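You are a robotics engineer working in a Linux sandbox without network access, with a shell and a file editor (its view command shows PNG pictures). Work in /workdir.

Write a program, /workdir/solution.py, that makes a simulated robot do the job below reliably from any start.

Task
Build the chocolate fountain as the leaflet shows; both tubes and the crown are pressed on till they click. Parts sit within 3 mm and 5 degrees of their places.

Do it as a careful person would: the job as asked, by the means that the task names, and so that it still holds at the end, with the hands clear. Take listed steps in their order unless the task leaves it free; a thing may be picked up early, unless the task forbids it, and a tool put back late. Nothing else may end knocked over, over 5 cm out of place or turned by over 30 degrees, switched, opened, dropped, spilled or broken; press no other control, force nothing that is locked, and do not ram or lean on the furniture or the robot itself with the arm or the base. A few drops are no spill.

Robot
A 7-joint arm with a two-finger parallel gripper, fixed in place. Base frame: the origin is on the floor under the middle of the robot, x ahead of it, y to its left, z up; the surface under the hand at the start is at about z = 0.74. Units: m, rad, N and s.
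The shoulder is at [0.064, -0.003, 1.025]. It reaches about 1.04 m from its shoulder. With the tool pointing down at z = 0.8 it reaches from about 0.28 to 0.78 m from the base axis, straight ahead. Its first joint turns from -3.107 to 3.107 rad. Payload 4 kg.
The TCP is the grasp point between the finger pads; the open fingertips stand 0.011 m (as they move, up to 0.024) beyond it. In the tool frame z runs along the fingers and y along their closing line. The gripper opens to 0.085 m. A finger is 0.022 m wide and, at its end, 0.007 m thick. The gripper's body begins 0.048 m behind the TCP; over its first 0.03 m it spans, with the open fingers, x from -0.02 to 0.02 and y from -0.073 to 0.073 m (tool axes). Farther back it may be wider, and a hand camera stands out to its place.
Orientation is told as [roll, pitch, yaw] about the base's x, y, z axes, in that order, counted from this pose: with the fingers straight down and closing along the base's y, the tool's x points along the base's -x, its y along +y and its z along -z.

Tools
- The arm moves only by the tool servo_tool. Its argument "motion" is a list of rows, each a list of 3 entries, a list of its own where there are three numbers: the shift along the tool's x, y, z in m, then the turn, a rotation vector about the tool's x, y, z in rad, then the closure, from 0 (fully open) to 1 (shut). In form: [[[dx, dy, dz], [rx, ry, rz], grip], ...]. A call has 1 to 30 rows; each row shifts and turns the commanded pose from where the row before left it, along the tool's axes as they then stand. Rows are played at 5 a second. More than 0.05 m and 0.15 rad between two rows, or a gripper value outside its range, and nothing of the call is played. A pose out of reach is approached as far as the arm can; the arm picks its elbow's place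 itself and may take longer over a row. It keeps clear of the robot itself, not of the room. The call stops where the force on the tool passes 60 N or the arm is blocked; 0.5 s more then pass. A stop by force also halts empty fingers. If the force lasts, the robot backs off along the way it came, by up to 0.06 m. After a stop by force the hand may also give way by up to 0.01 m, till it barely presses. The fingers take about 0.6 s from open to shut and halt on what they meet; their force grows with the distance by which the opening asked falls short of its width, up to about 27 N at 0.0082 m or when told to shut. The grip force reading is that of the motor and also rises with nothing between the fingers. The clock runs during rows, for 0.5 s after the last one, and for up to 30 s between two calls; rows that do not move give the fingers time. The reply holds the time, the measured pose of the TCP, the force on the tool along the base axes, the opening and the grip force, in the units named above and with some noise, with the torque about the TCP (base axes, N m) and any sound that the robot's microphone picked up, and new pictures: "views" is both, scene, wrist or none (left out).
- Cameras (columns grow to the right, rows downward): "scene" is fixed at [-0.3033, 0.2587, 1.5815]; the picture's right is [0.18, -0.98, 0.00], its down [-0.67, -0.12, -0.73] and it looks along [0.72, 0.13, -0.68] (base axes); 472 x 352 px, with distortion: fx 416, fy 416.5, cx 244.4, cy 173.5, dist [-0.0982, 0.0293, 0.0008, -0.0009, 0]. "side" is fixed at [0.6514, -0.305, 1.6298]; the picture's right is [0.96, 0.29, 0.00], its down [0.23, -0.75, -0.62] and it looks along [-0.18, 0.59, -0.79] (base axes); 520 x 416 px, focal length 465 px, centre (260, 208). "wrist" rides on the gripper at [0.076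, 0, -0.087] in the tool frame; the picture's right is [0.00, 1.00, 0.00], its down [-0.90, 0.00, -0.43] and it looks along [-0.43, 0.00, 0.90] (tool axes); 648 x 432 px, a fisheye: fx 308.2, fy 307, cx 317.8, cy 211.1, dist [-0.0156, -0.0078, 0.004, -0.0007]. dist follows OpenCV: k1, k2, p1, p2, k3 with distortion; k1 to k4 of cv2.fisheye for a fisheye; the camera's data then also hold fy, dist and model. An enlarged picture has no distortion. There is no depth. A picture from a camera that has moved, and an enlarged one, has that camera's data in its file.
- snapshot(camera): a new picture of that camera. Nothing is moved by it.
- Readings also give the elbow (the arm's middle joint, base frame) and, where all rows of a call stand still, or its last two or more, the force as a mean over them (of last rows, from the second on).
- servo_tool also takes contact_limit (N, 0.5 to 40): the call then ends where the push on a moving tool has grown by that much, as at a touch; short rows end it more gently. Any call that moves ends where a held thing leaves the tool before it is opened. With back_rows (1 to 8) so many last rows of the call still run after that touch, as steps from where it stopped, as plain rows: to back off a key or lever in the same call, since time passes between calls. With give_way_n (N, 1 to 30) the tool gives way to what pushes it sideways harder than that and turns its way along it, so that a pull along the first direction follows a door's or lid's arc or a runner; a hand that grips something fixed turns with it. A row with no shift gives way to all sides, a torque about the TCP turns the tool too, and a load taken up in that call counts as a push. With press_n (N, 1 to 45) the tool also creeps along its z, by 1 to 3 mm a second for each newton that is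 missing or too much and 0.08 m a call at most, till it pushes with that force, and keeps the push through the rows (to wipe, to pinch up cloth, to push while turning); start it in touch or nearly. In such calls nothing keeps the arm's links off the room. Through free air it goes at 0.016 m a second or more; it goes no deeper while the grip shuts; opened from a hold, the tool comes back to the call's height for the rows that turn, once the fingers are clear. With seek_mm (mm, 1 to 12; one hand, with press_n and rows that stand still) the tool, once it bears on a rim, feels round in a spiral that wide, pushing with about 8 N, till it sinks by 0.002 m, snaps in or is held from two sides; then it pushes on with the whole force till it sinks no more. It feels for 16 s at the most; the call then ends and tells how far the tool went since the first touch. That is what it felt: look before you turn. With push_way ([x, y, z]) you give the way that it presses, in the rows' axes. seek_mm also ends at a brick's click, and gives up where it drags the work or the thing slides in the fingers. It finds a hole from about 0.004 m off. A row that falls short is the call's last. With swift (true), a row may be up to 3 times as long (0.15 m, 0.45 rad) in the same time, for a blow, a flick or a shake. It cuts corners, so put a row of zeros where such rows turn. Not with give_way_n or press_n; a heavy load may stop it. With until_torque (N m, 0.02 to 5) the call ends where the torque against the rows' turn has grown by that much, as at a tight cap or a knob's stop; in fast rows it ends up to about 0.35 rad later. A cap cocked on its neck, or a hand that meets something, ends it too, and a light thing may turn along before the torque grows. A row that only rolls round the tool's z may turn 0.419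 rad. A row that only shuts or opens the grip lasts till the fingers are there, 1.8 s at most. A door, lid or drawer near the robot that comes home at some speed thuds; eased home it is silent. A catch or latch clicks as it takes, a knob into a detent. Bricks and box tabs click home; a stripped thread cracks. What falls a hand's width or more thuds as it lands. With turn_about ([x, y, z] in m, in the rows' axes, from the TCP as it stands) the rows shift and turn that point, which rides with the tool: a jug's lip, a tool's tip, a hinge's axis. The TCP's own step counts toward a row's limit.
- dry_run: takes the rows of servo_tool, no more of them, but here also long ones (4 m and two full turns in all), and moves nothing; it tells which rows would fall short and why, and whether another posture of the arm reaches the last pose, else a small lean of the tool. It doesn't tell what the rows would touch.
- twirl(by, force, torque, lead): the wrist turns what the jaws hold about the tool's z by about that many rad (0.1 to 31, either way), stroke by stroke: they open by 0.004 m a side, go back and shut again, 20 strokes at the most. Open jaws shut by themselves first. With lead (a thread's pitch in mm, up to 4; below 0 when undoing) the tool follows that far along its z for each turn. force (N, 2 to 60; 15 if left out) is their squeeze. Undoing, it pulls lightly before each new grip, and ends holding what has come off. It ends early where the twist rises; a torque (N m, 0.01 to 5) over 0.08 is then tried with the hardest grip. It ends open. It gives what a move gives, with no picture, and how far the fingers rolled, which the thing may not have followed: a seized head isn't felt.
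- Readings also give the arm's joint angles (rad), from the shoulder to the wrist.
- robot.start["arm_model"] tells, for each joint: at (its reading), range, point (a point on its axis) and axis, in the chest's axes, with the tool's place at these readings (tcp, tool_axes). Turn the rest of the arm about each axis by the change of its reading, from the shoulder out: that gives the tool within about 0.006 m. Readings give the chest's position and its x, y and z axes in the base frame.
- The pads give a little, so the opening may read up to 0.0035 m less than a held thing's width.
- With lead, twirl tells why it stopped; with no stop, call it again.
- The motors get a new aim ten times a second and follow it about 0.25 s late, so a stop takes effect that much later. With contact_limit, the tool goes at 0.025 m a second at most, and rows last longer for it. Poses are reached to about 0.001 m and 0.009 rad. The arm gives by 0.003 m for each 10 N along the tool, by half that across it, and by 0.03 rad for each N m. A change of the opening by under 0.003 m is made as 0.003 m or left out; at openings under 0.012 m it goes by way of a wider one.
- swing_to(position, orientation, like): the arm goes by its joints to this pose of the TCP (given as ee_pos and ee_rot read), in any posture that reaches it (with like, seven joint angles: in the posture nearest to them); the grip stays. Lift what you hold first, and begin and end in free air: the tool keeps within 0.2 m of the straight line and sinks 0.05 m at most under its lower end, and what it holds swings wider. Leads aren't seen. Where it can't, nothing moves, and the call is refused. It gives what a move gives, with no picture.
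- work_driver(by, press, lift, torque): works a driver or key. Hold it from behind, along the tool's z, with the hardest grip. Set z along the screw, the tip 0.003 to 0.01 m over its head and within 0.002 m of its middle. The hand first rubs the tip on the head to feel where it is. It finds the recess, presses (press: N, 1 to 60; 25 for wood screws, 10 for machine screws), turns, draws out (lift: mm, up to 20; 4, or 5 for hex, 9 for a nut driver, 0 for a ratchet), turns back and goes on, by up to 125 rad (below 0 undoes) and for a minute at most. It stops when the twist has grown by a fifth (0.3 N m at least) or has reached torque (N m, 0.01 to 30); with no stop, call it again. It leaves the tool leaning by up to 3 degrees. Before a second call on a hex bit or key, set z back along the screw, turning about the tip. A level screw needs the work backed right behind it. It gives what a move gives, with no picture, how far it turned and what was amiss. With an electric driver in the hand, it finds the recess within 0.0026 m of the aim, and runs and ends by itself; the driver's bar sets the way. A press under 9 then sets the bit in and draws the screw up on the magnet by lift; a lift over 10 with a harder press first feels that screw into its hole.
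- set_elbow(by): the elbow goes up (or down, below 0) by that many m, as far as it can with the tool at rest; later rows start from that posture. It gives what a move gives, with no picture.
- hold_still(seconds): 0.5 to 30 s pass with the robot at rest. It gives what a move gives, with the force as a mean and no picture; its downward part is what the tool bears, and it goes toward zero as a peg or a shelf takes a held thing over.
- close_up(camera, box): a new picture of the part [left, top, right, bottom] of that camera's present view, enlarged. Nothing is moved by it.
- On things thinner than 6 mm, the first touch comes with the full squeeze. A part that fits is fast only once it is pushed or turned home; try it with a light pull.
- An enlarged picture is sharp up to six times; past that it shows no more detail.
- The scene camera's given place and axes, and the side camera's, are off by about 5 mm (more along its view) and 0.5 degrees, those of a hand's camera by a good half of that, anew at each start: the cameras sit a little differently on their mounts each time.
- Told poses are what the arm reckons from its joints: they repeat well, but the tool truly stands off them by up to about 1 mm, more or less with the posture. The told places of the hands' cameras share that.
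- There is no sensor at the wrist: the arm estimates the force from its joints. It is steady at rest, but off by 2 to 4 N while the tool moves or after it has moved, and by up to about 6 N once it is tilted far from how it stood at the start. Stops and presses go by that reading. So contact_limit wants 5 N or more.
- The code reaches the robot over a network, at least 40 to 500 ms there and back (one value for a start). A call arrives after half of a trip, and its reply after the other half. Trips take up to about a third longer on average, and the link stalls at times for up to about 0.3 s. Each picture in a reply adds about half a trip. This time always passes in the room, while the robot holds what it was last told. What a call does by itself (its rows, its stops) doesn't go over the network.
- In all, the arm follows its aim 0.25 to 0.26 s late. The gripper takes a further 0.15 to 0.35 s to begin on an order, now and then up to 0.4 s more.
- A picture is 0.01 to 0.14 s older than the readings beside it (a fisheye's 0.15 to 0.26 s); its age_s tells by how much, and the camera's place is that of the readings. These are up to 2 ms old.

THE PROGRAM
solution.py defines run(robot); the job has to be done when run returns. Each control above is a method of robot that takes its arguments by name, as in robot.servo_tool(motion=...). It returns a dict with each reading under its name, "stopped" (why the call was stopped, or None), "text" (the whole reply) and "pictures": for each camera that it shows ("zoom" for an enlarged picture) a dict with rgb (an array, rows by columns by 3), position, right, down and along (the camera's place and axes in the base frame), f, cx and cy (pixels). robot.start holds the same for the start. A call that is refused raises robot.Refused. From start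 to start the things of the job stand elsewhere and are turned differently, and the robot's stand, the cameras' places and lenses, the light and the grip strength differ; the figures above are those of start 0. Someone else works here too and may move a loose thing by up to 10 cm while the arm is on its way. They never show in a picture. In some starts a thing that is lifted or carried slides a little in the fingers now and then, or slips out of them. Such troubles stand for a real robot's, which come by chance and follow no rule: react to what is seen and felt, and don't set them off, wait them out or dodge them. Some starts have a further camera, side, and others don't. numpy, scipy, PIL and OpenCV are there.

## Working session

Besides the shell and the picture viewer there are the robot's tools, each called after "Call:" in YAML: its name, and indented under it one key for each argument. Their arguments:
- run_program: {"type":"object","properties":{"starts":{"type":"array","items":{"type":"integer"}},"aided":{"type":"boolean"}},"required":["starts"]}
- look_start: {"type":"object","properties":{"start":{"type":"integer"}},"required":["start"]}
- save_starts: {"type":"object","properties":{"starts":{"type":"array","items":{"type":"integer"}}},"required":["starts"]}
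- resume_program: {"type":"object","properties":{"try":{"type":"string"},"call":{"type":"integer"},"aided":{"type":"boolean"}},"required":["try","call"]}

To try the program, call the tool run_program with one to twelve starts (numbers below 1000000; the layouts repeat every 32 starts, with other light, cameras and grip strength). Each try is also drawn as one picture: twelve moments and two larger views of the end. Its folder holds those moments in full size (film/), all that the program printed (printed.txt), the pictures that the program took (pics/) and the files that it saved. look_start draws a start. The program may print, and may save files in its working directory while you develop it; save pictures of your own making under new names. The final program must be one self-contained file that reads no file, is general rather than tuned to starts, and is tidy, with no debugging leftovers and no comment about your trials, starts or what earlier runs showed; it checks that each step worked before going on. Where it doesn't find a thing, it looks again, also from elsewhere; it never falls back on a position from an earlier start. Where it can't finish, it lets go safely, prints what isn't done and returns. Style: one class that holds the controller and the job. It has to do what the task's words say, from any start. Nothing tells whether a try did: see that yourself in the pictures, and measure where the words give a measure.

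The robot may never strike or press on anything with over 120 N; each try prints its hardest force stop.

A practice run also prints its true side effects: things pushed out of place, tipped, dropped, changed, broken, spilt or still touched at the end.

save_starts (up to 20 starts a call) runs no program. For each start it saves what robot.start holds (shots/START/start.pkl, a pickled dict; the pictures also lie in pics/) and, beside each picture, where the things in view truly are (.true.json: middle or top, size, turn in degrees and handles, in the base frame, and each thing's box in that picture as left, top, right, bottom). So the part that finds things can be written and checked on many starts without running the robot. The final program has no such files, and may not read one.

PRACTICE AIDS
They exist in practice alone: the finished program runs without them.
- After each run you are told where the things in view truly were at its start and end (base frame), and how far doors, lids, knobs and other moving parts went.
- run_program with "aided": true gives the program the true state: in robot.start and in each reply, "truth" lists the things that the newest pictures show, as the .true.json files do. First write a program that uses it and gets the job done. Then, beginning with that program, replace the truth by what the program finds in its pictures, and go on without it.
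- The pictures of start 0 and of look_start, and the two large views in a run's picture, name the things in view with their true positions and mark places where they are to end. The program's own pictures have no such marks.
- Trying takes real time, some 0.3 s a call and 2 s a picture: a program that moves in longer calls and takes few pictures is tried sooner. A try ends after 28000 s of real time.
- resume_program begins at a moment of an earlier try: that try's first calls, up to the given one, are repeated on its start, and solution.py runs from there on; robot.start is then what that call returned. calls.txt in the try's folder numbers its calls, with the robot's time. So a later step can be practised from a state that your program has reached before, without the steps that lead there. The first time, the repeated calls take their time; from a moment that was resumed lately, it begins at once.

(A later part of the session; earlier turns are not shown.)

```bash
cd /workdir && sed -n 1,420p dev/p4_job.py
```

```text
# ---------------------------------------------------------------- grips

HAND_MARGINS = np.array([1, 2, 2, 1, 2, 2, 3, 6, 6, 6, 6]) * MM  # the least room for each box of the hand
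HAND_COMFORT = np.array([4, 6, 5, 4, 6, 5, 10, 25, 25, 25, 25]) * MM  # the further room that is worth having
GRIPS = [(0.016, 0.009, 0.0), (0.007, 0.009, 0.8), (0.007, 0.005, 1.6)]  # spare opening, depth past the axis, cost
SWING = np.array([0.8, 0.6, 1.0, 0.9, 1.2, 0.9, 2.2])  # the most that each joint turns in one swing
LOOKOUTS = [(0, 0.62), (-30, 0.55), (35, 0.55), (0, 0.36), (-22, 0.8), (32, 0.38), (-32, 0.38), (20, 0.78),
            (60, 0.55), (-60, 0.55)]  # bearing in degrees from the base's, and distance
FOUND, FOUND_STEEL, STILL_THERE = 0.3, 0.42, 0.22  # shares of its edges that a part shows in an enlarged picture
STANDOFF = 0.09
LIFT = 0.06
TOUCH = 7  # N
HARDEST_PUSH = 40  # N
ATTEMPTS = 8


def require(condition, trouble):
    if not condition:
        raise RuntimeError(trouble)


def grip_pose(part, lean, depth):
    """The tool's pose in the part's frame, leaning from the part's axis, with the pads on the part's band."""
    low, high, width = np.array(part.band) * MM
    sin, cos = np.sin(lean), np.cos(lean)
    across = -0.008 * sin if high - low < 0.015 else 0.0
    room = (high - low) / 2 - (0.011 - abs(across)) * abs(sin)
    along = fingertip(width) - min(depth, room / max(cos, 0.01))
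    return shift((low + high) / 2 * Z) @ turn(Y, -lean) @ turn(X, np.pi) @ shift([-across, 0, -along])


def seat_pose(part, base):
    return base @ shift(part.seat * MM * Z)


def upright(pose):
    return pose[2, 2] > 0.9


class FountainBuilder:
    """Finds the parts, then takes them one by one and seats them on the base."""

    def __init__(self, robot):
        self.robot = robot
        self.read(robot.start)
        model = robot.start['arm_model']
        points = np.array(model['point'] + [model['tcp']]) @ robot.start['chest axes'] + robot.start['chest position']
        self.shoulder = np.r_[points[0, :2], points[1, 2]]
        self.links = norm(np.diff(points[[1, 3, 5, 7]], axis=0))
        self.limits = np.array(model['range'])
        self.lens = make_view(robot.start['pictures']['wrist'], np.eye(4))
        self.camera = inv(self.tool) @ self.lens.pose
        self.mount = np.eye(4)
        self.aim = self.tool
        self.closure = 0.0
        self.heading = self.bearing(self.tool[:3, 3])
        self.things = {part.name: part for part in (BASE, STAND, LEAFLET, *STEPS)}
        self.places = {}
        self.last_seen = []
        self.surveys = 0
        self.vacated = []
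        self.built = []
        self.held = None
        self.grip = None
        self.origin = None
        self.opening = 0.0
        self.clicked = False
        self.pin_yaw = None
        self.auger_is_loose = False

    # ------------------------------------------------------------ moving

    def read(self, reply):
        self.reply = reply
        self.tool = (shift(reply['ee_pos']) @ turn(Rotation.from_euler('xyz', reply['ee_rot']).as_rotvec())
                     @ turn(Y, np.pi))
        self.joints = np.array(reply['joint angles'])
        self.gap = reply['finger_gap']
        return reply

    def act(self, control, **arguments):
        """Runs one control, listens for a click and notices if the held part has left the fingers."""
        reply = self.read(control(**arguments))
        self.clicked |= 'snap' in str(reply.get('heard'))
        if self.held and reply['stopped']:
            self.read(self.robot.hold_still(seconds=0.5))
        if self.held and self.gap < self.held.band[2] * MM * 0.6:
            part, self.held, self.aim = self.held, None, self.tool
            self.last_seen.append(self.tool[:3, 3])
            raise RuntimeError(f'the {part.name} slipped out of the fingers')
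        return reply

    def pause(self, seconds=0.5):
        return self.act(self.robot.hold_still, seconds=seconds)

    def set_gap(self, gap):
        self.closure = float(np.clip(1 - gap / 0.085, 0, 1))
        self.act(self.robot.servo_tool, motion=[[[0, 0, 0], [0, 0, 0], self.closure]] * 4)

    def glide(self, target, step=0.015, **options):
        """Moves the tool straight to the target; tells whether it got there without a stop."""
        way = inv(self.aim) @ target
        count = int(max(norm(way[:3, 3]) / step, norm(rotvec(way)) / 0.08)) + 1
        twist = rotvec(way) / count
        rows = [[(way[:3, 3] @ turn(twist, index)[:3, :3] / count).tolist(), twist.tolist(), self.closure]
                for index in range(count)]
        for first in range(0, count, 30):
            stopped = self.act(self.robot.servo_tool, motion=rows[first:first + 30], **options)['stopped']
            self.aim = self.tool if stopped else target
            if stopped:
                return False
        return True

    def nudge(self, way, step=0.015, **options):
        return self.glide(shift(way) @ self.aim, step, **options)

    def settle_at(self, target, focus=0 * Z):
        """Takes out what is left of the way to a target close by, as measured at a point of the tool frame."""
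        for _ in range(5):
            miss = carry(target, focus[None])[0] - carry(self.tool, focus[None])[0]
            if norm(rotvec(inv(self.tool) @ target)) > 0.014:
                self.glide(target @ inv(self.tool) @ self.aim, step=0.004)
            elif norm(miss * [1, 1, 0.5]) > 0.45 * MM:
                self.nudge(0.7 * miss, step=0.004)
            else:
                return

    def bearing(self, point):
        return np.arctan2(point[1] - self.shoulder[1], point[0] - self.shoulder[0])

    def forward(self, joints):
        """Tool poses for joint angles."""
        pose = shift(self.shoulder)
        for index, axis in enumerate((Z, Y, -Z, Y, -Z, Y, -Z)):
            pose = pose @ turn(axis, joints[..., index])
            if index % 2:
                pose = pose @ shift(self.links[index // 2] * Z)
        return pose @ turn(Z, np.pi)

    def inverse(self, tools):
        """Joint angles, elbow up, for tool poses."""
        upper, lower, hand = self.links
        wrist = tools[..., :3, 3] - hand * tools[..., :3, 2] - self.shoulder
        elbow = np.arccos(np.clip((norm(wrist) ** 2 - upper ** 2 - lower ** 2) / (2 * upper * lower), -1, 1))
        swing = np.arctan2(wrist[..., 1], wrist[..., 0])
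        lift = (np.arctan2(norm(wrist[..., :2]), wrist[..., 2])
                - np.arctan2(lower * np.sin(elbow), upper + lower * np.cos(elbow)))
        rest = turn(Y, -lift - elbow) @ turn(Z, -swing) @ tools
        return np.stack([swing, lift, 0 * lift, elbow, -np.arctan2(rest[..., 1, 2], rest[..., 0, 2]),
                         np.arccos(np.clip(rest[..., 2, 2], -1, 1)), np.arctan2(rest[..., 2, 1], rest[..., 2, 0])], -1)

    def strain(self, paths):
        """How awkward each path of tool poses is for the arm; infinite where it cannot follow."""
        joints = self.inverse(paths)
        slack = np.minimum(joints - self.limits[:, 0], self.limits[:, 1] - joints)
        slack[..., 1::2] = np.minimum(slack[..., 1::2], joints[..., 1::2] - [-0.4, 0.25, 0.1])
        slack = slack.min(axis=(-1, -2))
        jump = np.abs(np.diff(joints, axis=-2, prepend=joints[..., :1, :])).max(axis=(-1, -2))
        cost = 4 * np.maximum(0.4 - slack, 0) + 0.1 * np.abs(joints[..., [4, 6]]).max(axis=-2).sum(axis=-1) + 0.5 * jump
        return np.where((slack > 0.08) & (jump < 1.0), cost, np.inf)

    def obstacles(self, without=()):
        clouds = [carry(pose, self.things[name].cloud) for name, pose in self.places.items() if name not in without]
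        return np.vstack([PEDESTAL + self.shoulder, *clouds])

    def room(self, tool, gap, points, load=None):
        """The distance from each box of the hand, and from a load (part, grip), to the table and the points."""
        boxes = hand_boxes(gap)
        near = carry(inv(tool), points[norm(points - tool[:3, 3] + 0.1 * tool[:3, 2]) < 0.3])
        outside = np.maximum(np.maximum(boxes[:, :1] - near, near - boxes[:, 1:]), 0)
        room = np.minimum(np.sqrt((outside ** 2).sum(axis=-1).min(axis=1, initial=1)),
                          (boxes * tool[2, :3]).min(axis=1).sum(axis=1) + tool[2, 3] - TABLE)
        if load:
            part, grip = load
            near = carry(inv(grip), near)
            outside = [norm(near[:, :2]) - part.radius, np.abs(near[:, 2] - part.height / 2) - part.height / 2]
            room = np.r_[room, min(np.hypot(*np.maximum(outside, 0)).min(initial=1),
                                   clearance(part, tool @ grip))]
        return room

    def crowding(self, path, gap, points):
        """How close the hand comes to things along a path; infinite where it would touch."""
        room = np.ones(len(HAND_MARGINS))
        for tool in path:
            room = np.minimum(room, self.room(tool, gap, points) - HAND_MARGINS)
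            if room.min() < 0:
                return np.inf
        return 0.5 * ((1 - np.minimum(room / HAND_COMFORT, 1)) ** 2).sum()

    def easiest(self, paths, gap, points):
        """The cost and index of the best of several paths."""
        strain = self.strain(paths)
        best = np.inf, None
        for index in np.argsort(strain):
            if strain[index] >= best[0]:
                break
            best = min(best, (strain[index] + self.crowding(paths[index], gap, points), index), key=lambda b: b[0])
        return best

    def travel(self, target):
        """Swings through free air to the target, raising the arm over what is in the way."""
        points = self.obstacles()
        load = self.load()
        start, goal = self.joints, self.inverse(target)
        margins = [0.7 * self.room(self.forward(end), self.gap, points, load).min() for end in (start, goal)]
        raised = np.eye(7)[1]
        for first, second in sorted(np.ndindex(7, 7), key=lambda pair: max(pair) + sum(pair)):
            corners = [start, start - 0.12 * first * raised, goal - 0.12 * second * raised, goal]
            tools = self.forward(np.vstack([np.linspace(a, b, 2 + int(np.abs(b - a).max() / 0.05))
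                                            for a, b in zip(corners, corners[1:])]))
            needed = np.min([margin + 0.25 * norm(tools[:, :3, 3] - end[:3, 3])
                             for margin, end in zip(margins, tools[[0, -1]])], axis=0, initial=0.035)
            if all(self.room(tool, self.gap, points, load).min() >= need for tool, need in zip(tools, needed)):
                break
        else:
            raise RuntimeError('there is no free way for the arm')
        stops = [a + (b - a) * share for a, b in zip(corners, corners[1:])
                 for share in np.linspace(0, 1, 1 + int(np.ceil((np.abs(b - a) / SWING).max())))[1:]]
        for joints in stops[:-1]:
            self.swing(self.forward(joints), joints)
        self.swing(target, goal)
        self.pause()

    def swing(self, target, joints):
        """Swings by the joints to the target, or steers the tool along that way where the swing is refused."""
        angles = Rotation.from_matrix((target @ turn(Y, np.pi))[:3, :3]).as_euler('xyz')
        try:
            arrived = not self.act(self.robot.swing_to, position=target[:3, 3].tolist(),
                                   orientation=angles.tolist(), like=joints.tolist())['stopped']
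            self.aim = target if arrived else self.tool
        except self.robot.Refused:
            way = self.forward(np.linspace(self.joints, joints, 2 + int(np.abs(joints - self.joints).max() / 0.3)))
            arrived = all(self.glide(pose, step=0.03) for pose in [*way[1:-1], target])
        require(arrived, 'the arm was stopped on its way')

    # ------------------------------------------------------------ seeing

    def view_from(self, tool):
        return SimpleNamespace(**{**vars(self.lens), 'pose': tool @ self.camera @ self.mount})

    def snapshot(self):
        return self.masked(make_view(self.robot.snapshot(camera='wrist')['pictures']['wrist'], self.mount))

    def masked(self, view):
        """The view, with a mask of what the hand and its load leave open."""
        clouds = list(box_corners(hand_boxes(self.gap)[:7]))
        if self.held:
            clouds.append(carry(self.grip, self.held.cloud))
        view.open = open_area(view, [carry(self.tool, cloud) for cloud in clouds])
        return view

    def zoom(self, points):
        """An enlarged picture of the points."""
        view = self.view_from(self.tool)
        pixels = project(view, points)
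        low, high = pixels.min(axis=0), pixels.max(axis=0)
        half = np.clip((high - low).max() / 2, 54, 200)
        centre = np.clip((low + high) / 2, half, view.size - half)
        box = np.rint([*(centre - half), *(centre + half)]).astype(int).tolist()
        return make_view(self.robot.close_up(camera='wrist', box=box)['pictures']['zoom'], self.mount)

    def zoom_on(self, part, pose, margin=0.015):
        cloud = carry(pose, part.cloud)
        return self.zoom(np.vstack([cloud + margin * way for way in (X, -X, Y, -Y)]))

    def visible(self, view, tool, part, pose):
        """The part's edges that are in the picture and hidden neither by the hand nor by other things."""
        eye = view.pose[:3, 3]
        points, directions = outline(part, pose, eye)
        keep = in_frame(view, project(view, points))
        keep &= ~behind(hand_boxes(self.gap)[:8], carry(inv(tool), points), carry(inv(tool), eye[None])[0])
        others = [(other, self.places[other.name]) for other in (BASE, *self.built)
                  if other.name in self.places and upright(pose) and part is not self.held
                  and norm(self.places[other.name][:2, 3] - pose[:2, 3]) < 0.02]
        for other, place in others + ([(self.held, tool @ self.grip)] if self.held else []):
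            if other is not part:
                keep &= ~covered(other, carry(inv(place), points + 0.002 * (eye - points) / norm(eye - points)[:, None]),
                                 carry(inv(place), eye[None])[0])
        return points[keep], directions[keep]

    def fit(self, view, part, pose, play, pivot=None):
        return match(view, lambda moved: self.visible(view, self.tool, part, moved), pose,
                     middle(part, pose) if pivot is None else pivot, play)

    def fit_at_rest(self, view, part, pose, reach=5.0):
        """Fits a part that rests near the pose, on the table or on something else."""
        if clearance(part, pose) > 0.02:
            return self.fit(view, part, pose, freedom(2, 2, 4, 2, 2))
        lying = abs(pose[2, 2]) < 0.9
        play = freedom(reach, reach, 1.5, yaw=8 if lying or part is STAND else 0)
        if part is AUGER:
            play = np.vstack([play, freedom(yaw=25, frame=pose)])
        return self.fit(view, part, on_table(part, pose), play)

    def identify(self, view, place, tint):
        """The loose part of this colour that fits best where the place is seen, with its fit."""
        sight = (place - view.pose[:3, 3]) / (place[2] - view.pose[2, 3]) * (tint is not None)
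        fits = []
        for part in (BASE, STAND, *STEPS):
            if part.tint == tint and part not in self.built:
                for tilt in np.array(part.rests) * DEG:
                    spot = place + sight * (middle(part, resting(part, place, tilt))[2] - place[2])
                    yaws = range(0, 360, 20) if np.sin(tilt) > 0.5 else range(0, 90, 15) if part is STAND else [0]
                    spins = range(0, 360, 90) if part is AUGER else [0]
                    fits += [(part, self.fit_at_rest(view, part, resting(part, spot, tilt, yaw * DEG)
                                                     @ turn(Z, spin * DEG), 7.0))
                             for yaw in yaws for spin in spins]
        return max(fits, key=lambda entry: entry[1].score * min(entry[1].count / 100, 1))

    def missing(self):
        return [part for part in (BASE, STAND, *STEPS)
                if part.name not in self.places and part is not self.held and part not in self.built]

    def taken(self, view, place):
        """Whether the place, as seen in the view, lies on a thing that is known."""
        spot = project(view, place)
        for name, pose in self.places.items():
            if cv2.pointPolygonTest(silhouette(view, carry(pose, self.things[name].cloud)), spot.tolist(), False) > 0:
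                return True
        return False

    def search(self, view):
        """Looks closely at whatever hints at a missing part in the present view."""
        if LEAFLET.name not in self.places:
            found = self.fit(view, LEAFLET, leaflet_pose(view), freedom(15, 15, 2, yaw=4))
            if found.score > 0.5 and found.count > 40:
                self.note(LEAFLET, found.pose)
        tried = []
        for wanted in self.missing():
            if wanted is AUGER and not self.auger_is_loose:
                continue
            begun = wanted is BASE and self.built
            places = [place for place in (hints(view, BASIN, BASE_TOP) if begun else hints(view, wanted))
                      if 0.22 < norm(place[:2]) < 1.1 and not self.taken(view, place)]
            for place in places[:5]:
                if wanted.name in self.places or self.taken(view, place) or any(
                        tint == wanted.tint and norm(project(view, place) - pixel) < 8 for tint, pixel in tried):
                    continue
                if begun:
                    self.note(BASE, shift(place))
                    self.check_fountain(FOUND)
                elif wanted.tint or self.identify(view, place, None)[1].score > 0.28:
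                    tried.append((wanted.tint, project(view, place)))
                    close = self.zoom(place + circle(max(wanted.radius, 0.065) + 0.02, 0, 12))
                    part, found = self.identify(close, place, wanted.tint)
                    if found.score > (FOUND if part.tint else FOUND_STEEL):
                        self.note(part, found.pose)

    def note(self, part, pose):
        """Records where a part is; the fountain moves with its base, and the auger with its stand."""
        if part is BASE:
            pose = shift([*pose[:2, 3], TABLE]) @ turn(Z, self.pin_yaw or 0.0)
            self.places.update({other.name: seat_pose(other, pose) for other in self.built})
            self.heading = self.bearing(pose[:3, 3])
        if part is STAND and not self.auger_is_loose:
            self.places[AUGER.name] = pose @ shift(0.008 * Z)
        self.places[part.name] = pose

    def forget(self, part):
        """Records that a part is not where it was."""
        self.last_seen.append(middle(part, self.places.pop(part.name)))
        if part is BASE:
            self.pin_yaw = None
        for thing in self.built if part is BASE else [AUGER] if part is STAND and not self.auger_is_loose else []:
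            self.places.pop(thing.name, None)

    def overlook(self, place, height=0.42):
        """Takes the camera over a place, so that the place shows beyond the fingers and what they hold."""
        ahead = (22 if self.held else 9) * DEG + np.arctan2(self.camera[0, 2], self.camera[2, 2])
        spot = shift([*place[:2], TABLE]) @ turn(Z, self.bearing(place))
        options = [(lean * DEG, up) for lean in (22, 10, 34, 0, 46, -12) for up in (0, 0.05, 0.1, 0.15)]
        tools = np.array([spot @ shift((height + up) * (Z - np.tan(lean + ahead) * X)) @ turn(Y, -lean)
                          @ turn(X, np.pi) @ shift(-self.camera[:3, 3]) for lean, up in options])
        costs = self.strain(tools[:, None]) + [abs(lean - 22 * DEG) + 6 * up for lean, up in options]
        points = self.obstacles()
        for index in np.argsort(costs)[:np.isfinite(costs).sum()]:
            if self.room(tools[index], self.gap, points, self.load()).min() > 0.04:
                return self.travel(tools[index])
        raise RuntimeError('there is no room to look from')

    def survey(self):
        """Looks over the table, first where something has gone missing, till every part is found."""
        if self.missing() and not self.held:
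            self.set_gap(0)
        skew = 10 * np.sin(2.4 * self.surveys)
        self.surveys += 1
        while self.last_seen and self.missing():
            self.overlook(self.last_seen.pop(), 0.5)
            self.search(self.snapshot())
        self.last_seen = []
        for angle, distance in LOOKOUTS:
            if self.missing():
                angle = self.heading + (angle + skew) * DEG
                self.overlook(self.shoulder + distance * np.array([np.cos(angle), np.sin(angle), 0]), 0.5)
                self.search(self.snapshot())

    def find(self, *parts):
        """Makes sure that the places of these parts are known."""
        if self.last_seen or any(part.name not in self.places for part in parts):
            self.survey()
        for part in parts:
            require(part.name in self.places, f'the {part.name} is nowhere to be seen')

    def calibrate(self):
        """Works out how the camera really sits on the hand by looking at the base with the wrist turned."""
        self.find(BASE)
        top = self.places[BASE.name][:3, 3] + BASE_TOP * Z
        looks = [(0.2, -1.5), (0.1, -2.0), (0.1, 0.0), (0.1, 2.0), (0.2, 1.5)]
        paths = np.array([[shift(top) @ turn(Z, self.bearing(top)) @ turn(Y, -lean) @ turn(X, np.pi)
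                           @ shift(-distance * Z) @ turn(Z, spin) for distance, spin in looks]
                          for lean in np.array([0, 8, -8, 16, 24, 32]) * DEG])
        cameras, spots = [], []
        for tool in paths[np.argmax(np.isfinite(self.strain(paths[:, :, None]).sum(axis=1)))]:
            self.travel(tool)
            view = self.zoom_on(BASE, self.places[BASE.name])
            found = self.fit(view, BASE, self.places[BASE.name], freedom(7, 7, 5))
            if found.score < FOUND:
                self.forget(BASE)
```

```bash
cd /workdir && sed -n 420,830p dev/p4_job.py; cat dev/tail.py dev/make.py dev/lg.sh
```

```text
                self.forget(BASE)
                raise RuntimeError('the base is no longer where it was')
            cameras.append(view.pose @ inv(self.mount))
            spots.append(carry(cameras[-1] @ inv(view.pose) @ found.pose, BASE_TOP * Z[None])[0])
        mount, top, miss = solve_mount(cameras, spots, TABLE + BASE_TOP)
        require(miss < 2 * MM, 'the looks at the base do not agree')
        self.mount = mount
        self.note(BASE, shift(top))

    def find_pin(self):
        """Measures how the square pin is turned."""
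        if not self.held:
            self.set_gap(0.085)
        yaws = []
        for height, aside in ((0.28, 0.0), (0.31, 0.02), (0.31, -0.02), (0.34, 0.0)):
            self.overlook(self.places[BASE.name][:3, 3] + aside * Y, height + 0.12 * bool(self.held))
            require(self.check_fountain(), 'the fountain is no longer where it was')
            base = self.places[BASE.name]
            view = self.zoom(carry(base, PIN.cloud))
            found = max((self.fit(view, PIN, base @ turn(Z, yaw * DEG), freedom(1, 1, 1, yaw=8))
                         for yaw in range(0, 90, 10)), key=lambda fit: fit.score)
            yaw = np.exp(4j * np.arctan2(found.pose[1, 0], found.pose[0, 0]))
            agreeing = [other for other in yaws if abs(np.angle(yaw / other)) < 4 * 3 * DEG]
            if agreeing:
                self.pin_yaw = np.angle(yaw + agreeing[0]) / 4
                return self.note(BASE, base)
            yaws.append(yaw)
        raise RuntimeError('the turn of the pin cannot be made out')

    def fountain_edges(self, view, tool, base):
        edges = [self.visible(view, tool, part, seat_pose(part, base))
                 for part in (BASE, *self.built) if part is not AUGER]
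        return tuple(np.vstack(column) for column in zip(*edges))

    def fit_fountain(self):
        """Fits all that is built so far in an enlarged picture; None where too little of it shows."""
        base = self.places[BASE.name]
        points = self.fountain_edges(self.view_from(self.tool), self.tool, base)[0]
        if len(points) < 60:
            return None
        view = self.zoom(np.vstack([points + 0.012 * way for way in (X, -X, Y, -Y)]))
        return match(view, lambda moved: self.fountain_edges(view, self.tool, moved), base, base[:3, 3],
                     freedom(4, 4, 1))

    def check_fountain(self, least=STILL_THERE):
        """Measures the fountain's place anew from where the camera is; tells whether it was there."""
        found = self.fit_fountain()
        if found and found.score > least:
            self.note(BASE, found.pose)
        else:
            self.forget(BASE)
        return BASE.name in self.places

    def measure(self, part):
        """Measures a loose part's pose anew from where the camera is."""
        in_stand = part is AUGER and not self.auger_is_loose
        thing = STAND if in_stand else part
        view = self.zoom(np.vstack([carry(self.places[one.name], one.cloud) + 0.015 * way
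                                    for one in (part, thing) for way in (X, -X, Y, -Y)]))
        found = self.fit_at_rest(view, thing, self.places[thing.name])
        if found.score > STILL_THERE:
            self.note(thing, found.pose)
            if not in_stand:
                return found.pose
            found = max((self.fit(view, AUGER, self.places[AUGER.name] @ turn(Z, spin * DEG),
                                  freedom(1, 1, 1, 0.7, 0.7)) for spin in range(0, 360, 90)), key=lambda fit: fit.score)
            if found.score > STILL_THERE:
                self.note(AUGER, found.pose)
                return found.pose
            thing, self.auger_is_loose = AUGER, True
        self.forget(thing)
        raise RuntimeError(f'the {thing.name} is no longer where it was')

    def locate(self, part):
        """Makes sure that the part, and the things around it, are where they are thought to be."""
        self.find(BASE, part)
        self.overlook(middle(part, self.places[part.name]))
        view = self.snapshot()
        for thing in (STAND, *STEPS):
            pose = self.places.get(thing.name)
            if pose is None or thing in self.built or (thing is AUGER and not self.auger_is_loose):
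                continue
            found = self.fit_at_rest(view, thing, pose)
            whole = len(outline(thing, pose, view.pose[:3, 3])[0])
            if found.count < 0.6 * whole or norm(pose[:2, 3] - view.pose[:2, 3]) > 0.35:
                continue
            if found.score < FOUND_STEEL:
                found = self.fit_at_rest(self.zoom_on(thing, pose), thing, pose)
            if found.score > STILL_THERE:
                self.note(thing, found.pose)
            else:
                self.forget(thing)
        self.search(view)
        self.find(BASE, part)

    def check_grip(self, fresh=False):
        """Measures how the held part sits in the fingers; an earlier measure stands unless the part has slid."""
        part, pose = self.held, self.tool @ self.grip
        view = self.zoom_on(part, pose, 0.012)
        pivot = carry(pose, np.mean(part.band[:2]) * MM * Z[None])[0]
        still = self.fit(view, part, pose, freedom(0.03, 0.03, 0.03, frame=self.tool))
        play = freedom(3, 0.5, 3, 0.5, 3, 0.5, frame=self.tool)
        found = max((self.fit(view, part, twisted(pose, np.r_[np.zeros(3), pitch * DEG * self.tool[:3, 1]], pivot),
                              play, pivot) for pitch in (0, -8, 8, -16, 16)), key=lambda fit: fit.score)
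        if found.score > max(STILL_THERE, still.score * (1.0 if fresh else 1.2)):
            self.grip = inv(self.tool) @ found.pose

    # ------------------------------------------------------------ planning

    def load(self):
        return (self.held, self.grip) if self.held else None

    def clear_height(self):
        """The height at which a part's foot passes over the fountain."""
        return TABLE + max(part.seat * MM + part.height for part in (BASE, *self.built)) + 0.04

    def rise(self, part, pose):
        """How far a part has to be lifted from the pose to come free."""
        return max(self.clear_height() - pose[2, 3], 0.03) if clearance(part, pose) > 0.05 else LIFT

    def seats(self, part):
        """The poses that the part may have in the fountain."""
        return seat_pose(part, self.places[BASE.name]) @ turn(Z, np.arange(0, 360, 90 if part is AUGER else 10) * DEG)

    def parkings(self, part, pose):
        """Poses like this one, turned every way, at the free places that the wide parts have left on the table."""
        points = self.obstacles([part.name])
        reach = np.hypot(part.radius, part.height / 2) + 0.015
        return [np.array([on_table(part, shift(spot) @ turn(Z, yaw) @ shift(-middle(part, pose)) @ pose)
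                          for yaw in np.arange(0, 360, 10) * DEG])
                for spot in self.vacated if norm(points[:, :2] - spot[:2]).min() > reach]

    def plan_put(self, part, grip, gap, goals):
        """The cost of putting the part at one of the goals with this grip, and the best of them."""
        tools = goals @ inv(grip)
        paths = np.stack([shift(self.rise(part, goals[0]) * Z) @ tools, shift(0.04 * Z) @ tools, tools,
                          tools @ shift(-STANDOFF / 2 * Z), tools @ shift(-STANDOFF * Z)], axis=1)
        cost, index = self.easiest(paths, gap, self.obstacles([part.name]))
        return cost, None if index is None else goals[index]

    def plan_take(self, part, pose, goals):
        """The best grip (the part's pose in the tool frame) and opening for moving the part to a goal, if any."""
        standing = abs(pose[2, 2]) > 0.9
        level = 0.0 if standing else np.arctan2(pose[2, 1], pose[2, 0])
        spins = turn(Z, level + np.arange(0, 360, 10) * DEG)
        options = [(lean, style) for lean in np.arange(-175, 180, 5) * DEG for style in GRIPS]
        holds = np.vstack([spins @ grip_pose(part, lean, style[1]) for lean, style in options])
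        tools = pose @ holds
        paths = np.stack([tools, tools @ shift(-STANDOFF / 2 * Z), shift(self.rise(part, pose) * Z) @ tools,
                          tools @ shift(-STANDOFF * Z)], axis=1)
        costs = self.strain(paths) + np.repeat([1.5 * abs(lean) + 0.3 * (lean < 0 and standing) + style[2]
                                                for lean, style in options], len(spins))
        costs += 3 * np.abs(tools[:, 2, 1]) + 0.9 * np.arccos(np.clip(-tools[:, 2, 2], -1, 1)) * (not upright(pose))
        costs[(tools[:, 2, 2] > -0.4 * (clearance(part, pose) < 0.05)) | (np.abs(tools[:, 2, 1]) > 0.55)] = np.inf
        points = np.vstack([self.obstacles([part.name]), carry(pose, part.cloud)])
        all_round = upright(goals[0]) and part is not AUGER
        best, choice, putting = np.inf, None, {}
        for index in np.argsort(costs):
            if costs[index] >= best - 0.2:
                break
            gap = part.band[2] * MM + options[index // len(spins)][1][0]
            key = index // len(spins) if all_round else index
            if np.isfinite(putting.get(key, 0)):
                cost = costs[index] + self.crowding(paths[index], gap, points)
                if cost < best and key not in putting:
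                    putting[key] = self.plan_put(part, inv(holds[index]), gap, goals)[0]
                if cost + putting.get(key, 0) < best:
                    best, choice = cost + putting[key], (inv(holds[index]), gap)
        return choice

    # ------------------------------------------------------------ handling

    def take(self, part, grip, gap):
        """Grips the part and lifts it."""
        self.travel(self.places[part.name] @ inv(grip) @ shift(-STANDOFF * Z))
        self.opening = gap
        self.set_gap(gap)
        for back in (0.04, 0.0, None):
            before = self.places[part.name]
            pose = self.measure(part)
            if part is AUGER and not self.auger_is_loose:
                grip = grip @ turn(Z, np.round(rotvec(inv(before) @ pose)[2] / (90 * DEG)) * 90 * DEG)
            if back is not None:
                tool = pose @ inv(grip) @ shift(-back * Z)
                require(self.glide(tool, step=0.005, contact_limit=TOUCH + 1),
                        f'the hand met something on its way to the {part.name}')
            if back == 0:
                self.settle_at(tool)
        require(norm((pose @ inv(grip) - self.tool)[:3, 3]) < 0.004, f'the {part.name} has shifted')
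        self.set_gap(0)
        require(abs(self.gap - part.band[2] * MM) < 0.004, f'the fingers did not close on the {part.name}')
        self.held, self.grip, self.origin = part, inv(self.tool) @ pose, self.places.pop(part.name)
        self.auger_is_loose |= part is AUGER
        if part.radius > 0.045 and clearance(part, pose) < 0.02:
            self.vacated.append(middle(part, pose))
        self.nudge(self.rise(part, pose) * Z, step=0.01)
        self.check_grip(fresh=True)

    def height_over(self, goal):
        return (self.tool @ self.grip)[2, 3] - goal[2, 3]

    def line_up(self, goal, height):
        """The tool pose that holds the part at this height over the goal."""
        return shift(height * Z) @ goal @ inv(self.grip)

    def look_past_load(self, hover):
        """Measures the fountain's place from the pose nearest to the hover pose where the load does not hide it."""
        part = BASIN if self.built else BASE
        offsets = sorted(0.04 * (np.array(list(np.ndindex(13, 13, 3))) - [6, 6, 0]), key=norm)
        points = self.obstacles()
        for tool in shift(offsets) @ hover:
            if np.isfinite(self.strain(tool[None])):
                edges = self.visible(self.view_from(tool), tool, part, self.places[part.name])[0]
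                wide = norm(edges[:, :2] - self.places[part.name][:2, 3]) > 0.055
                if wide.sum() > 90 and self.room(tool, self.gap, points, self.load()).min() > 0.03:
                    self.travel(tool)
                    return require(self.check_fountain(), 'the fountain is no longer where it was')
        raise RuntimeError('the fountain cannot be seen past the load')

    def bring_over_fountain(self, part):
        """Holds the part over its seat, clear of the fountain; gives the pose that it is to have there."""
        self.find(BASE)
        if part is AUGER and self.pin_yaw is None:
            self.find_pin()
        goal = self.plan_put(part, self.grip, self.opening, self.seats(part))[1]
        if goal is None:
            self.put_down()
            raise RuntimeError(f'the {part.name} cannot be seated with this grip')
        hover = self.rise(part, goal)
        self.look_past_load(self.line_up(goal, hover))
        goal[:2, 3] = self.places[BASE.name][:2, 3]
        self.check_grip()
        if norm((self.line_up(goal, hover) - self.tool)[:3, 3]) > 0.015:
            self.travel(self.line_up(goal, hover))
            self.check_grip()
        self.glide(self.line_up(goal, hover), step=0.005)
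        return goal

    def sink(self, goal, height):
        """Lowers the held part straight down to this height over the goal; tells whether nothing held it up."""
        for limit in (TOUCH, TOUCH + 3):
            if self.nudge((height - self.height_over(goal)) * Z, step=0.003, contact_limit=limit):
                return True
            if self.height_over(goal) < max(height, 0) + 0.004:
                break
        return False

    def pass_gate(self, part, goal, gate):
        """Leads the held part into the close fit that begins at this height, feeling around for it if need be."""
        trials = [np.eye(4)] + list(shift(circle(1.8 * MM, 0, 6)[[0, 3, 1, 4, 2, 5]]))
        if part is AUGER:
            trials[1:1] = turn(Z, np.array([15, -15, 30, -30, 45]) * DEG)
        for trial in trials:
            require(self.glide(self.line_up(goal @ trial, gate + 0.005), step=0.005, contact_limit=TOUCH),
                    f'the {part.name} caught on the fountain')
            self.check_grip()
            self.settle_at(self.line_up(goal @ trial, gate + 0.005), self.grip[:3, 3])
            if self.sink(goal, gate - 0.006) or self.height_over(goal) < gate - 0.005:
                return goal @ turn(rotvec(trial))
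            self.nudge((gate + 0.005 - self.height_over(goal)) * Z, step=0.003)
            if trial is trials[0]:
                found = self.fit_fountain()
                require(not found or found.score > STILL_THERE, 'the fountain does not seem to be where it was')
        raise RuntimeError(f'the {part.name} caught on the fountain')

    def seat(self, part):
        """Brings the held part over the fountain, lowers it onto its seat and lets go of it."""
        goal = self.bring_over_fountain(part)
        self.clicked = False
        for gate in part.gates:
            goal = self.pass_gate(part, goal, gate * MM)
        require(not self.sink(goal, -0.012), f'the {part.name} met no seat')
        require(self.height_over(goal) < 0.006, f'the {part.name} caught on the fountain')
        if part.clicks:
            self.press_home()
        self.let_go(goal)
        require(self.clicked or not part.clicks, f'the {part.name} did not click')

    def press_home(self):
        """Pushes the held part down, a little harder each time, till it clicks."""
        push, height = self.reply['ft_force'][2], self.tool[2, 3]
        for _ in range(20):
            home = self.clicked
            self.nudge(-0.002 * Z, step=0.001)
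            if home or self.reply['ft_force'][2] - push > HARDEST_PUSH or height - self.tool[2, 3] > 0.008:
                break

    def let_go(self, pose):
        """Eases off, opens the fingers and draws the hand back from the part, which is now at the pose."""
        if self.tool[2, 3] - self.aim[2, 3] > 0.0015:
            self.nudge((self.tool[2, 3] - self.aim[2, 3]) * Z, step=0.003)
        self.places[self.held.name] = pose
        self.held = None
        self.set_gap(self.opening)
        self.glide(self.aim @ shift(-STANDOFF * Z), step=0.01)

    def put_down(self, goals=None):
        """Sets the held part down on the table: at one of the goals, else on a free place or where it was."""
        part = self.held
        choices = [goals] if goals is not None else self.parkings(part, self.origin)
        if goals is None and clearance(part, self.origin) < 0.02:
            choices = [self.origin[None]] + choices
        plans = [self.plan_put(part, self.grip, self.opening, choice) for choice in choices]
        goal = next((goal for _, goal in plans if goal is not None), None)
        require(goal is not None, f'there is no place to put the {part.name} down')
        self.travel(self.line_up(goal, LIFT))
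        self.check_grip()
        self.glide(self.line_up(goal, 0.02), step=0.005, contact_limit=TOUCH)
        self.sink(goal, -0.006)
        require(self.height_over(goal) < 0.006, f'something is in the way of the {part.name}')
        self.let_go(goal)
        self.auger_is_loose &= not (part is AUGER and clearance(part, goal) > 0.004)

    def move_closer(self, part):
        """Moves a part that no grip would bring to its seat to a place from where one does."""
        pose = self.places[part.name]
        for goals in self.parkings(part, pose):
            for first in range(0, len(goals), 6):
                plan = (self.plan_take(part, goals[first + 1], self.seats(part))
                        and self.plan_take(part, pose, goals[first:first + 3]))
                if plan:
                    self.take(part, *plan)
                    return self.put_down(goals[first:first + 3])
        raise RuntimeError(f'the {part.name} cannot be reached')

    def draw_back(self):
        """Takes the hand out from among the things: straight up with a load, else backwards with the fingers open."""
        if self.held:
            self.nudge(max(self.clear_height() - (self.tool @ self.grip)[2, 3], 0) * Z, step=0.008)
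        elif self.tool[2, 3] < self.clear_height() + 0.06:
            self.set_gap(max(self.opening, self.gap))
            self.glide(self.aim @ shift(-STANDOFF * Z), step=0.01)

    # ------------------------------------------------------------ the job

    def is_seated(self, part):
        """Whether the present view shows the part on its seat; records it if it shows it somewhere close by."""
        seat = self.places.get(part.name, self.seats(part)[0])
        view = self.zoom_on(part, seat)
        found = max((self.fit(view, part, seat @ turn(Z, spin * DEG), freedom(1.5, 1.5, 3, 1.5, 1.5))
                     for spin in range(0, 360, 90 if part is AUGER else 360)), key=lambda fit: fit.score)
        off = middle(part, found.pose) - middle(part, self.seats(part)[0])
        return found.score > STILL_THERE and np.abs(off).max() < 0.003 and found.pose[2, 2] > np.cos(4 * DEG)

    def check_seated(self, part):
        """Looks at the part that was just let go, from elsewhere too if need be."""
        for height, aside in ((None, 0), (0.26, 0.05), (0.3, -0.08)):
            if height:
                self.overlook(self.places[BASE.name][:3, 3] + aside * Y, part.seat * MM + part.height + height)
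                require(self.check_fountain(), 'the fountain is no longer where it was')
            if self.is_seated(part):
                return self.built.append(part)
        raise RuntimeError(f'the {part.name} does not sit right')

    def add(self, part):
        """Does one step of the leaflet."""
        if not self.held:
            if part is AUGER and self.pin_yaw is None:
                self.find(BASE)
                self.find_pin()
            self.locate(part)
            plan = self.plan_take(part, self.places[part.name], self.seats(part))
            if not plan:
                self.move_closer(part)
                self.locate(part)
                plan = self.plan_take(part, self.places[part.name], self.seats(part))
                require(plan, f'the {part.name} cannot be reached')
            self.take(part, *plan)
        self.seat(part)
        self.check_seated(part)

    def insist(self, step, *arguments):
        """Runs a step, drawing back and starting it anew after a mishap; tells whether it got done."""
        for attempt in range(ATTEMPTS):
            try:
                if attempt:
                    self.draw_back()
                step(*arguments)
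                return True
            except (RuntimeError, self.robot.Refused) as trouble:
                print(f'Mishap: {trouble}.')
        return False

    def withdraw(self):
        """Frees the hand and takes it well above the table."""
        if self.held:
            self.draw_back()
            self.put_down()
        self.nudge(max(TABLE + 0.36 - self.tool[2, 3], 0) * Z, step=0.02)

    def build(self):
        self.withdraw()
        if self.insist(self.calibrate):
            for part in STEPS:
                if not self.insist(self.add, part):
                    break
        self.insist(self.withdraw)
        undone = [part.name for part in STEPS if part not in self.built]
        print(f"Not in place: {', '.join(undone)}." if undone else 'The fountain is built.')


def run(robot):
    FountainBuilder(robot).build()

# ---- DEV
import time as _time, traceback as _tb, pickle as _pk
_N={'base':'fountain base','basin':'steel basin','auger':'white auger','crown':'steel crown','leaflet':'fountain leaflet'}
np.set_printoptions(suppress=True,linewidth=200)
_LOG=open('log.txt','w')
def _log(*a):
    print(*a,file=_LOG); _LOG.flush()
class _Proxy:
    def __init__(s,robot): s._r=robot; s.start=robot.start; s.Refused=robot.Refused; s.n=0; s.q=None; s.truth={}
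    def __getattr__(s,name):
        f=getattr(s._r,name)
        def call(**k):
            s.n+=1
            try: r=f(**k)
            except s.Refused as e:
                _log('  #%d %s REFUSED %s'%(s.n,name,e),{a:np.round(b,3).tolist() for a,b in k.items() if a!='motion'},s.q); raise
            s.q=r.get('joint angles',s.q)
            for t in r.get('truth') or []: s.truth[t['name']]=dict(t,n=s.n)
            o={a:b for a,b in k.items() if a not in('motion','position','orientation','like','box','camera')}
            if 'like' in k: o=str(np.round(k['like'],2))+' dq%.2f'%np.abs(np.array(s.q)-k['like']).max()
            if 'motion' in k:
                m=k['motion']; o='%s %dx d%s r%.1f'%(' '.join('%s=%s'%(a[:4],b) for a,b in o.items()),len(m),np.round(np.sum([x[0] for x in m],axis=0)*1e3,1),norm(np.sum([x[1] for x in m],axis=0))/DEG)
            if name not in('close_up','snapshot','hold_still') or r.get('heard'):
                _log('  #%d %.1f %s %s -> p%s f%s gap %.1f gf %.0f %s %s'%(s.n,r['t'],name[:5],o or '',np.round(np.array(r['ee_pos'])*1e3,1).tolist(),r['ft_force'],r['finger_gap']*1e3,r['grip_force'],'STOP '+str(r['stopped'])[11:17] if r['stopped'] else '','HEARD '+str(r['heard']) if r.get('heard') else ''))
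            if r.get('heard') or r.get('stopped') and 'changed by as much' not in r['stopped'] or 'seek_mm' in k: _log('     TEXT',' | '.join(l for l in r['text'].split('\n') if not l.startswith(('chest','elbow','joint','ee_','t:','ft_','finger','grip_','truth')))[:500])
            return r
        return call
def _ang(p):
    return 'tilt %.1f az %.0f yaw %.1f'%(np.degrees(np.arccos(np.clip(p[2,2],-1,1))),np.degrees(np.arctan2(p[1,2],p[0,2])),np.degrees(np.arctan2(p[1,0],p[0,0])))
class Dev(FountainBuilder):
    depth=0; fits=None
    def fit(s,view,part,pose,play,pivot=None):
        f=FountainBuilder.fit(s,view,part,pose,play,pivot)
        if s.fits is not None: s.fits.append((view,part,pose,f))
        return f
    def report(s,name):
        best={}
        for view,part,pose,f in s.fits:
            k=(id(view),part.name if name not in('search',) else '')
            if k not in best or f.score*min(f.count/100,1)>best[k][3].score*min(best[k][3].count/100,1): best[k]=(view,part,pose,f)
        for view,part,pose,f in best.values():
            t=s.robot.truth.get(_N.get(part.name,part.name)); m=middle(part,f.pose)
            e=' ERR %s tilt %s yaw %s (#%d)'%(np.round((m-t['centre'])*1e3,1),t['tilt'],t['yaw'],t['n']) if t else ''
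            _log('    fit[%s] %s %s score %.2f n %d at %s moved %s %s%s'%(name,'zoom' if view.lens is None else 'wide',part.name,f.score,f.count,np.round(m*1e3,1),np.round((m-middle(part,pose))*1e3,1),_ang(f.pose),e))
            if view.lens is None and name not in('search','calibrate'):
                im=view.rgb[:,:,::-1].astype(np.uint8).copy()
                for u in project(view,s.shown.get(id(f),np.zeros((0,3)))):
                    if np.abs(u).max()<5000: cv2.circle(im,tuple(int(a*8) for a in u),9,(0,255,0),-1,cv2.LINE_AA,3)
                cv2.putText(im,'%d %s %.2f'%(s.robot.n,name,f.score),(4,28),0,1,(0,255,255),2)
                cv2.imwrite('ov_%03d_%s.jpg'%(s.robot.n,part.name.replace(' ','_')),im)
        s.fits=[]
_fit0=Dev.fit
def _fit1(s,view,part,pose,play,pivot=None):
    f=_fit0(s,view,part,pose,play,pivot)
    if view.lens is None and f.score>0.1: s.shown[id(f)]=s.visible(view,s.tool,part,f.pose)[0]
    return f
Dev.fit=_fit1; Dev.shown={}
def _wrap(name,fits):
    f=getattr(FountainBuilder,name)
    def g(s,*a,**k):
        _log('%s%s %s'%('>'*(s.depth+1),name,' '.join(x.name for x in a if hasattr(x,'name'))))
        s.depth+=1; g0=s.grip; keep=s.fits; t0=_time.process_time()
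        if fits: s.fits=[]
        try:
            r=f(s,*a,**k)
            if name=='plan_take' and r is not None:
                h=inv(r[0]); _log('    plan lean %.0f gap %.0f cpu %.1f'%(np.degrees(np.arctan2(np.hypot(h[0,2],h[1,2])*np.sign(h[2,0]),-h[2,2])),r[1]*1e3,_time.process_time()-t0))
            if name=='calibrate': _log('    mount',np.round(s.mount[:3,3]*1e3,1),np.round(rotvec(s.mount)/DEG,2))
            if name=='check_grip' and s.held: _log('    grip change',np.round((s.grip-g0)[:3,3]*1e3,1),np.round(rotvec(s.grip@inv(g0))/DEG,1))
            if name=='find_pin': _log('    pin yaw',np.degrees(s.pin_yaw))
            return r
        except Exception as e:
            if not getattr(e,'seen',0): _log('    EXC in',name,repr(e)); e.seen=1
            raise
        finally:
            s.depth-=1
            if fits: s.report(name); s.fits=keep
    setattr(Dev,name,g)
for _n in 'first_survey survey add take seat press_home let_go plan_take look_past_load draw_back put_down move_closer pass_gate withdraw find'.split():
    if hasattr(FountainBuilder,_n): _wrap(_n,False)
for _n in 'search calibrate find_pin measure locate check_grip is_seated'.split():
    if hasattr(FountainBuilder,_n): _wrap(_n,True)
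def _ff(s):
    f=FountainBuilder.fit_fountain(s); t=s.robot.truth.get('fountain base')
    _log('    fountain', f and 'score %.2f n %d at %s moved %s ERR %s'%(f.score,f.count,np.round(f.pose[:3,3]*1e3,1),np.round((f.pose-s.places['base'])[:3,3]*1e3,1),t and np.round((f.pose[:2,3]-t['centre'][:2])*1e3,1)))
    return f
Dev.fit_fountain=_ff
def run(robot):
    b=Dev(_Proxy(robot)); t0=_time.process_time()
    try: b.build()
    except Exception:
        _log(_tb.format_exc()); print(_tb.format_exc()[-300:])
    _log('END t %.0f calls %d cpu %.0f'%(b.reply['t'],b.robot.n,_time.process_time()-t0))
import sys
s=''.join(open('/workdir/dev/'+f).read() for f in('p1_geom.py','p2_parts.py','p3_vision.py','p4_job.py'))
open('/workdir/dev/sol.py','w').write(s)
if len(sys.argv)>1:
    for f in sys.argv[1:]:
        if f!='final': s+='\n'+open('/workdir/dev/'+f).read()
    open('/workdir/solution.py','w').write(s)
#!/bin/bash
# usage: lg.sh run 'from regex' 'to regex'
awk -v a="$2" -v b="$3" '$0~a&&!d{p=1} p&&b!=""&&$0~b{p=0;d=1} p' /workdir/runs/$1/log.txt | sed -e 's/  */ /g' -e 's/\[ /[/g' -e 's/, /,/g' | cut -c1-190
```

```bash
cd /workdir && ls runs | tail -8 && ls runs/016_start1 | head -40 && cat runs/016_start1/printed.txt | head -30 && ls runs/016_start1/film && ls shots | head -50
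```

```text
011_start0
012_start0
013_start0
014_start0
015_start0
016_start0
016_start1
016_start2
calls.txt
film
film.png
log.txt
ov_045_basin.jpg
ov_047_basin.jpg
ov_051_basin.jpg
ov_054_basin.jpg
ov_059_basin.jpg
ov_062_basin.jpg
ov_065_basin.jpg
ov_076_basin.jpg
ov_085_pin.jpg
ov_090_auger_stand.jpg
ov_094_auger.jpg
ov_094_auger_stand.jpg
ov_351_auger.jpg
ov_420_auger.jpg
ov_422_auger.jpg
ov_424_auger.jpg
ov_427_auger.jpg
ov_432_auger.jpg
ov_435_auger.jpg
ov_445_auger.jpg
ov_448_auger.jpg
ov_463_auger.jpg
ov_466_auger.jpg
ov_480_auger.jpg
ov_483_auger.jpg
ov_493_auger.jpg
pics
printed.txt
solution.py
Mishap: the auger is no longer where it was.
Mishap: the auger is nowhere to be seen.
Mishap: the auger is nowhere to be seen.
Mishap: the auger is nowhere to be seen.
Mishap: the auger caught on the fountain.
Mishap: the auger caught on the fountain.
Mishap: the auger caught on the fountain.
Mishap: the auger caught on the fountain.
Not in place: auger, long tube, large tier, stepped tube, medium tier, small tier, crown.
00_0s.png
01_46s.png
02_84s.png
03_123s.png
04_173s.png
05_247s.png
06_308s.png
07_428s.png
08_593s.png
09_738s.png
10_866s.png
11_965s.png
0
1
10
11
12
13
14
15
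16
17
18
19
2
20
21
22
23
24
25
26
27
28
29
3
30
31
32
33
34
35
36
37
38
39
4
5
6
7
8
9
```

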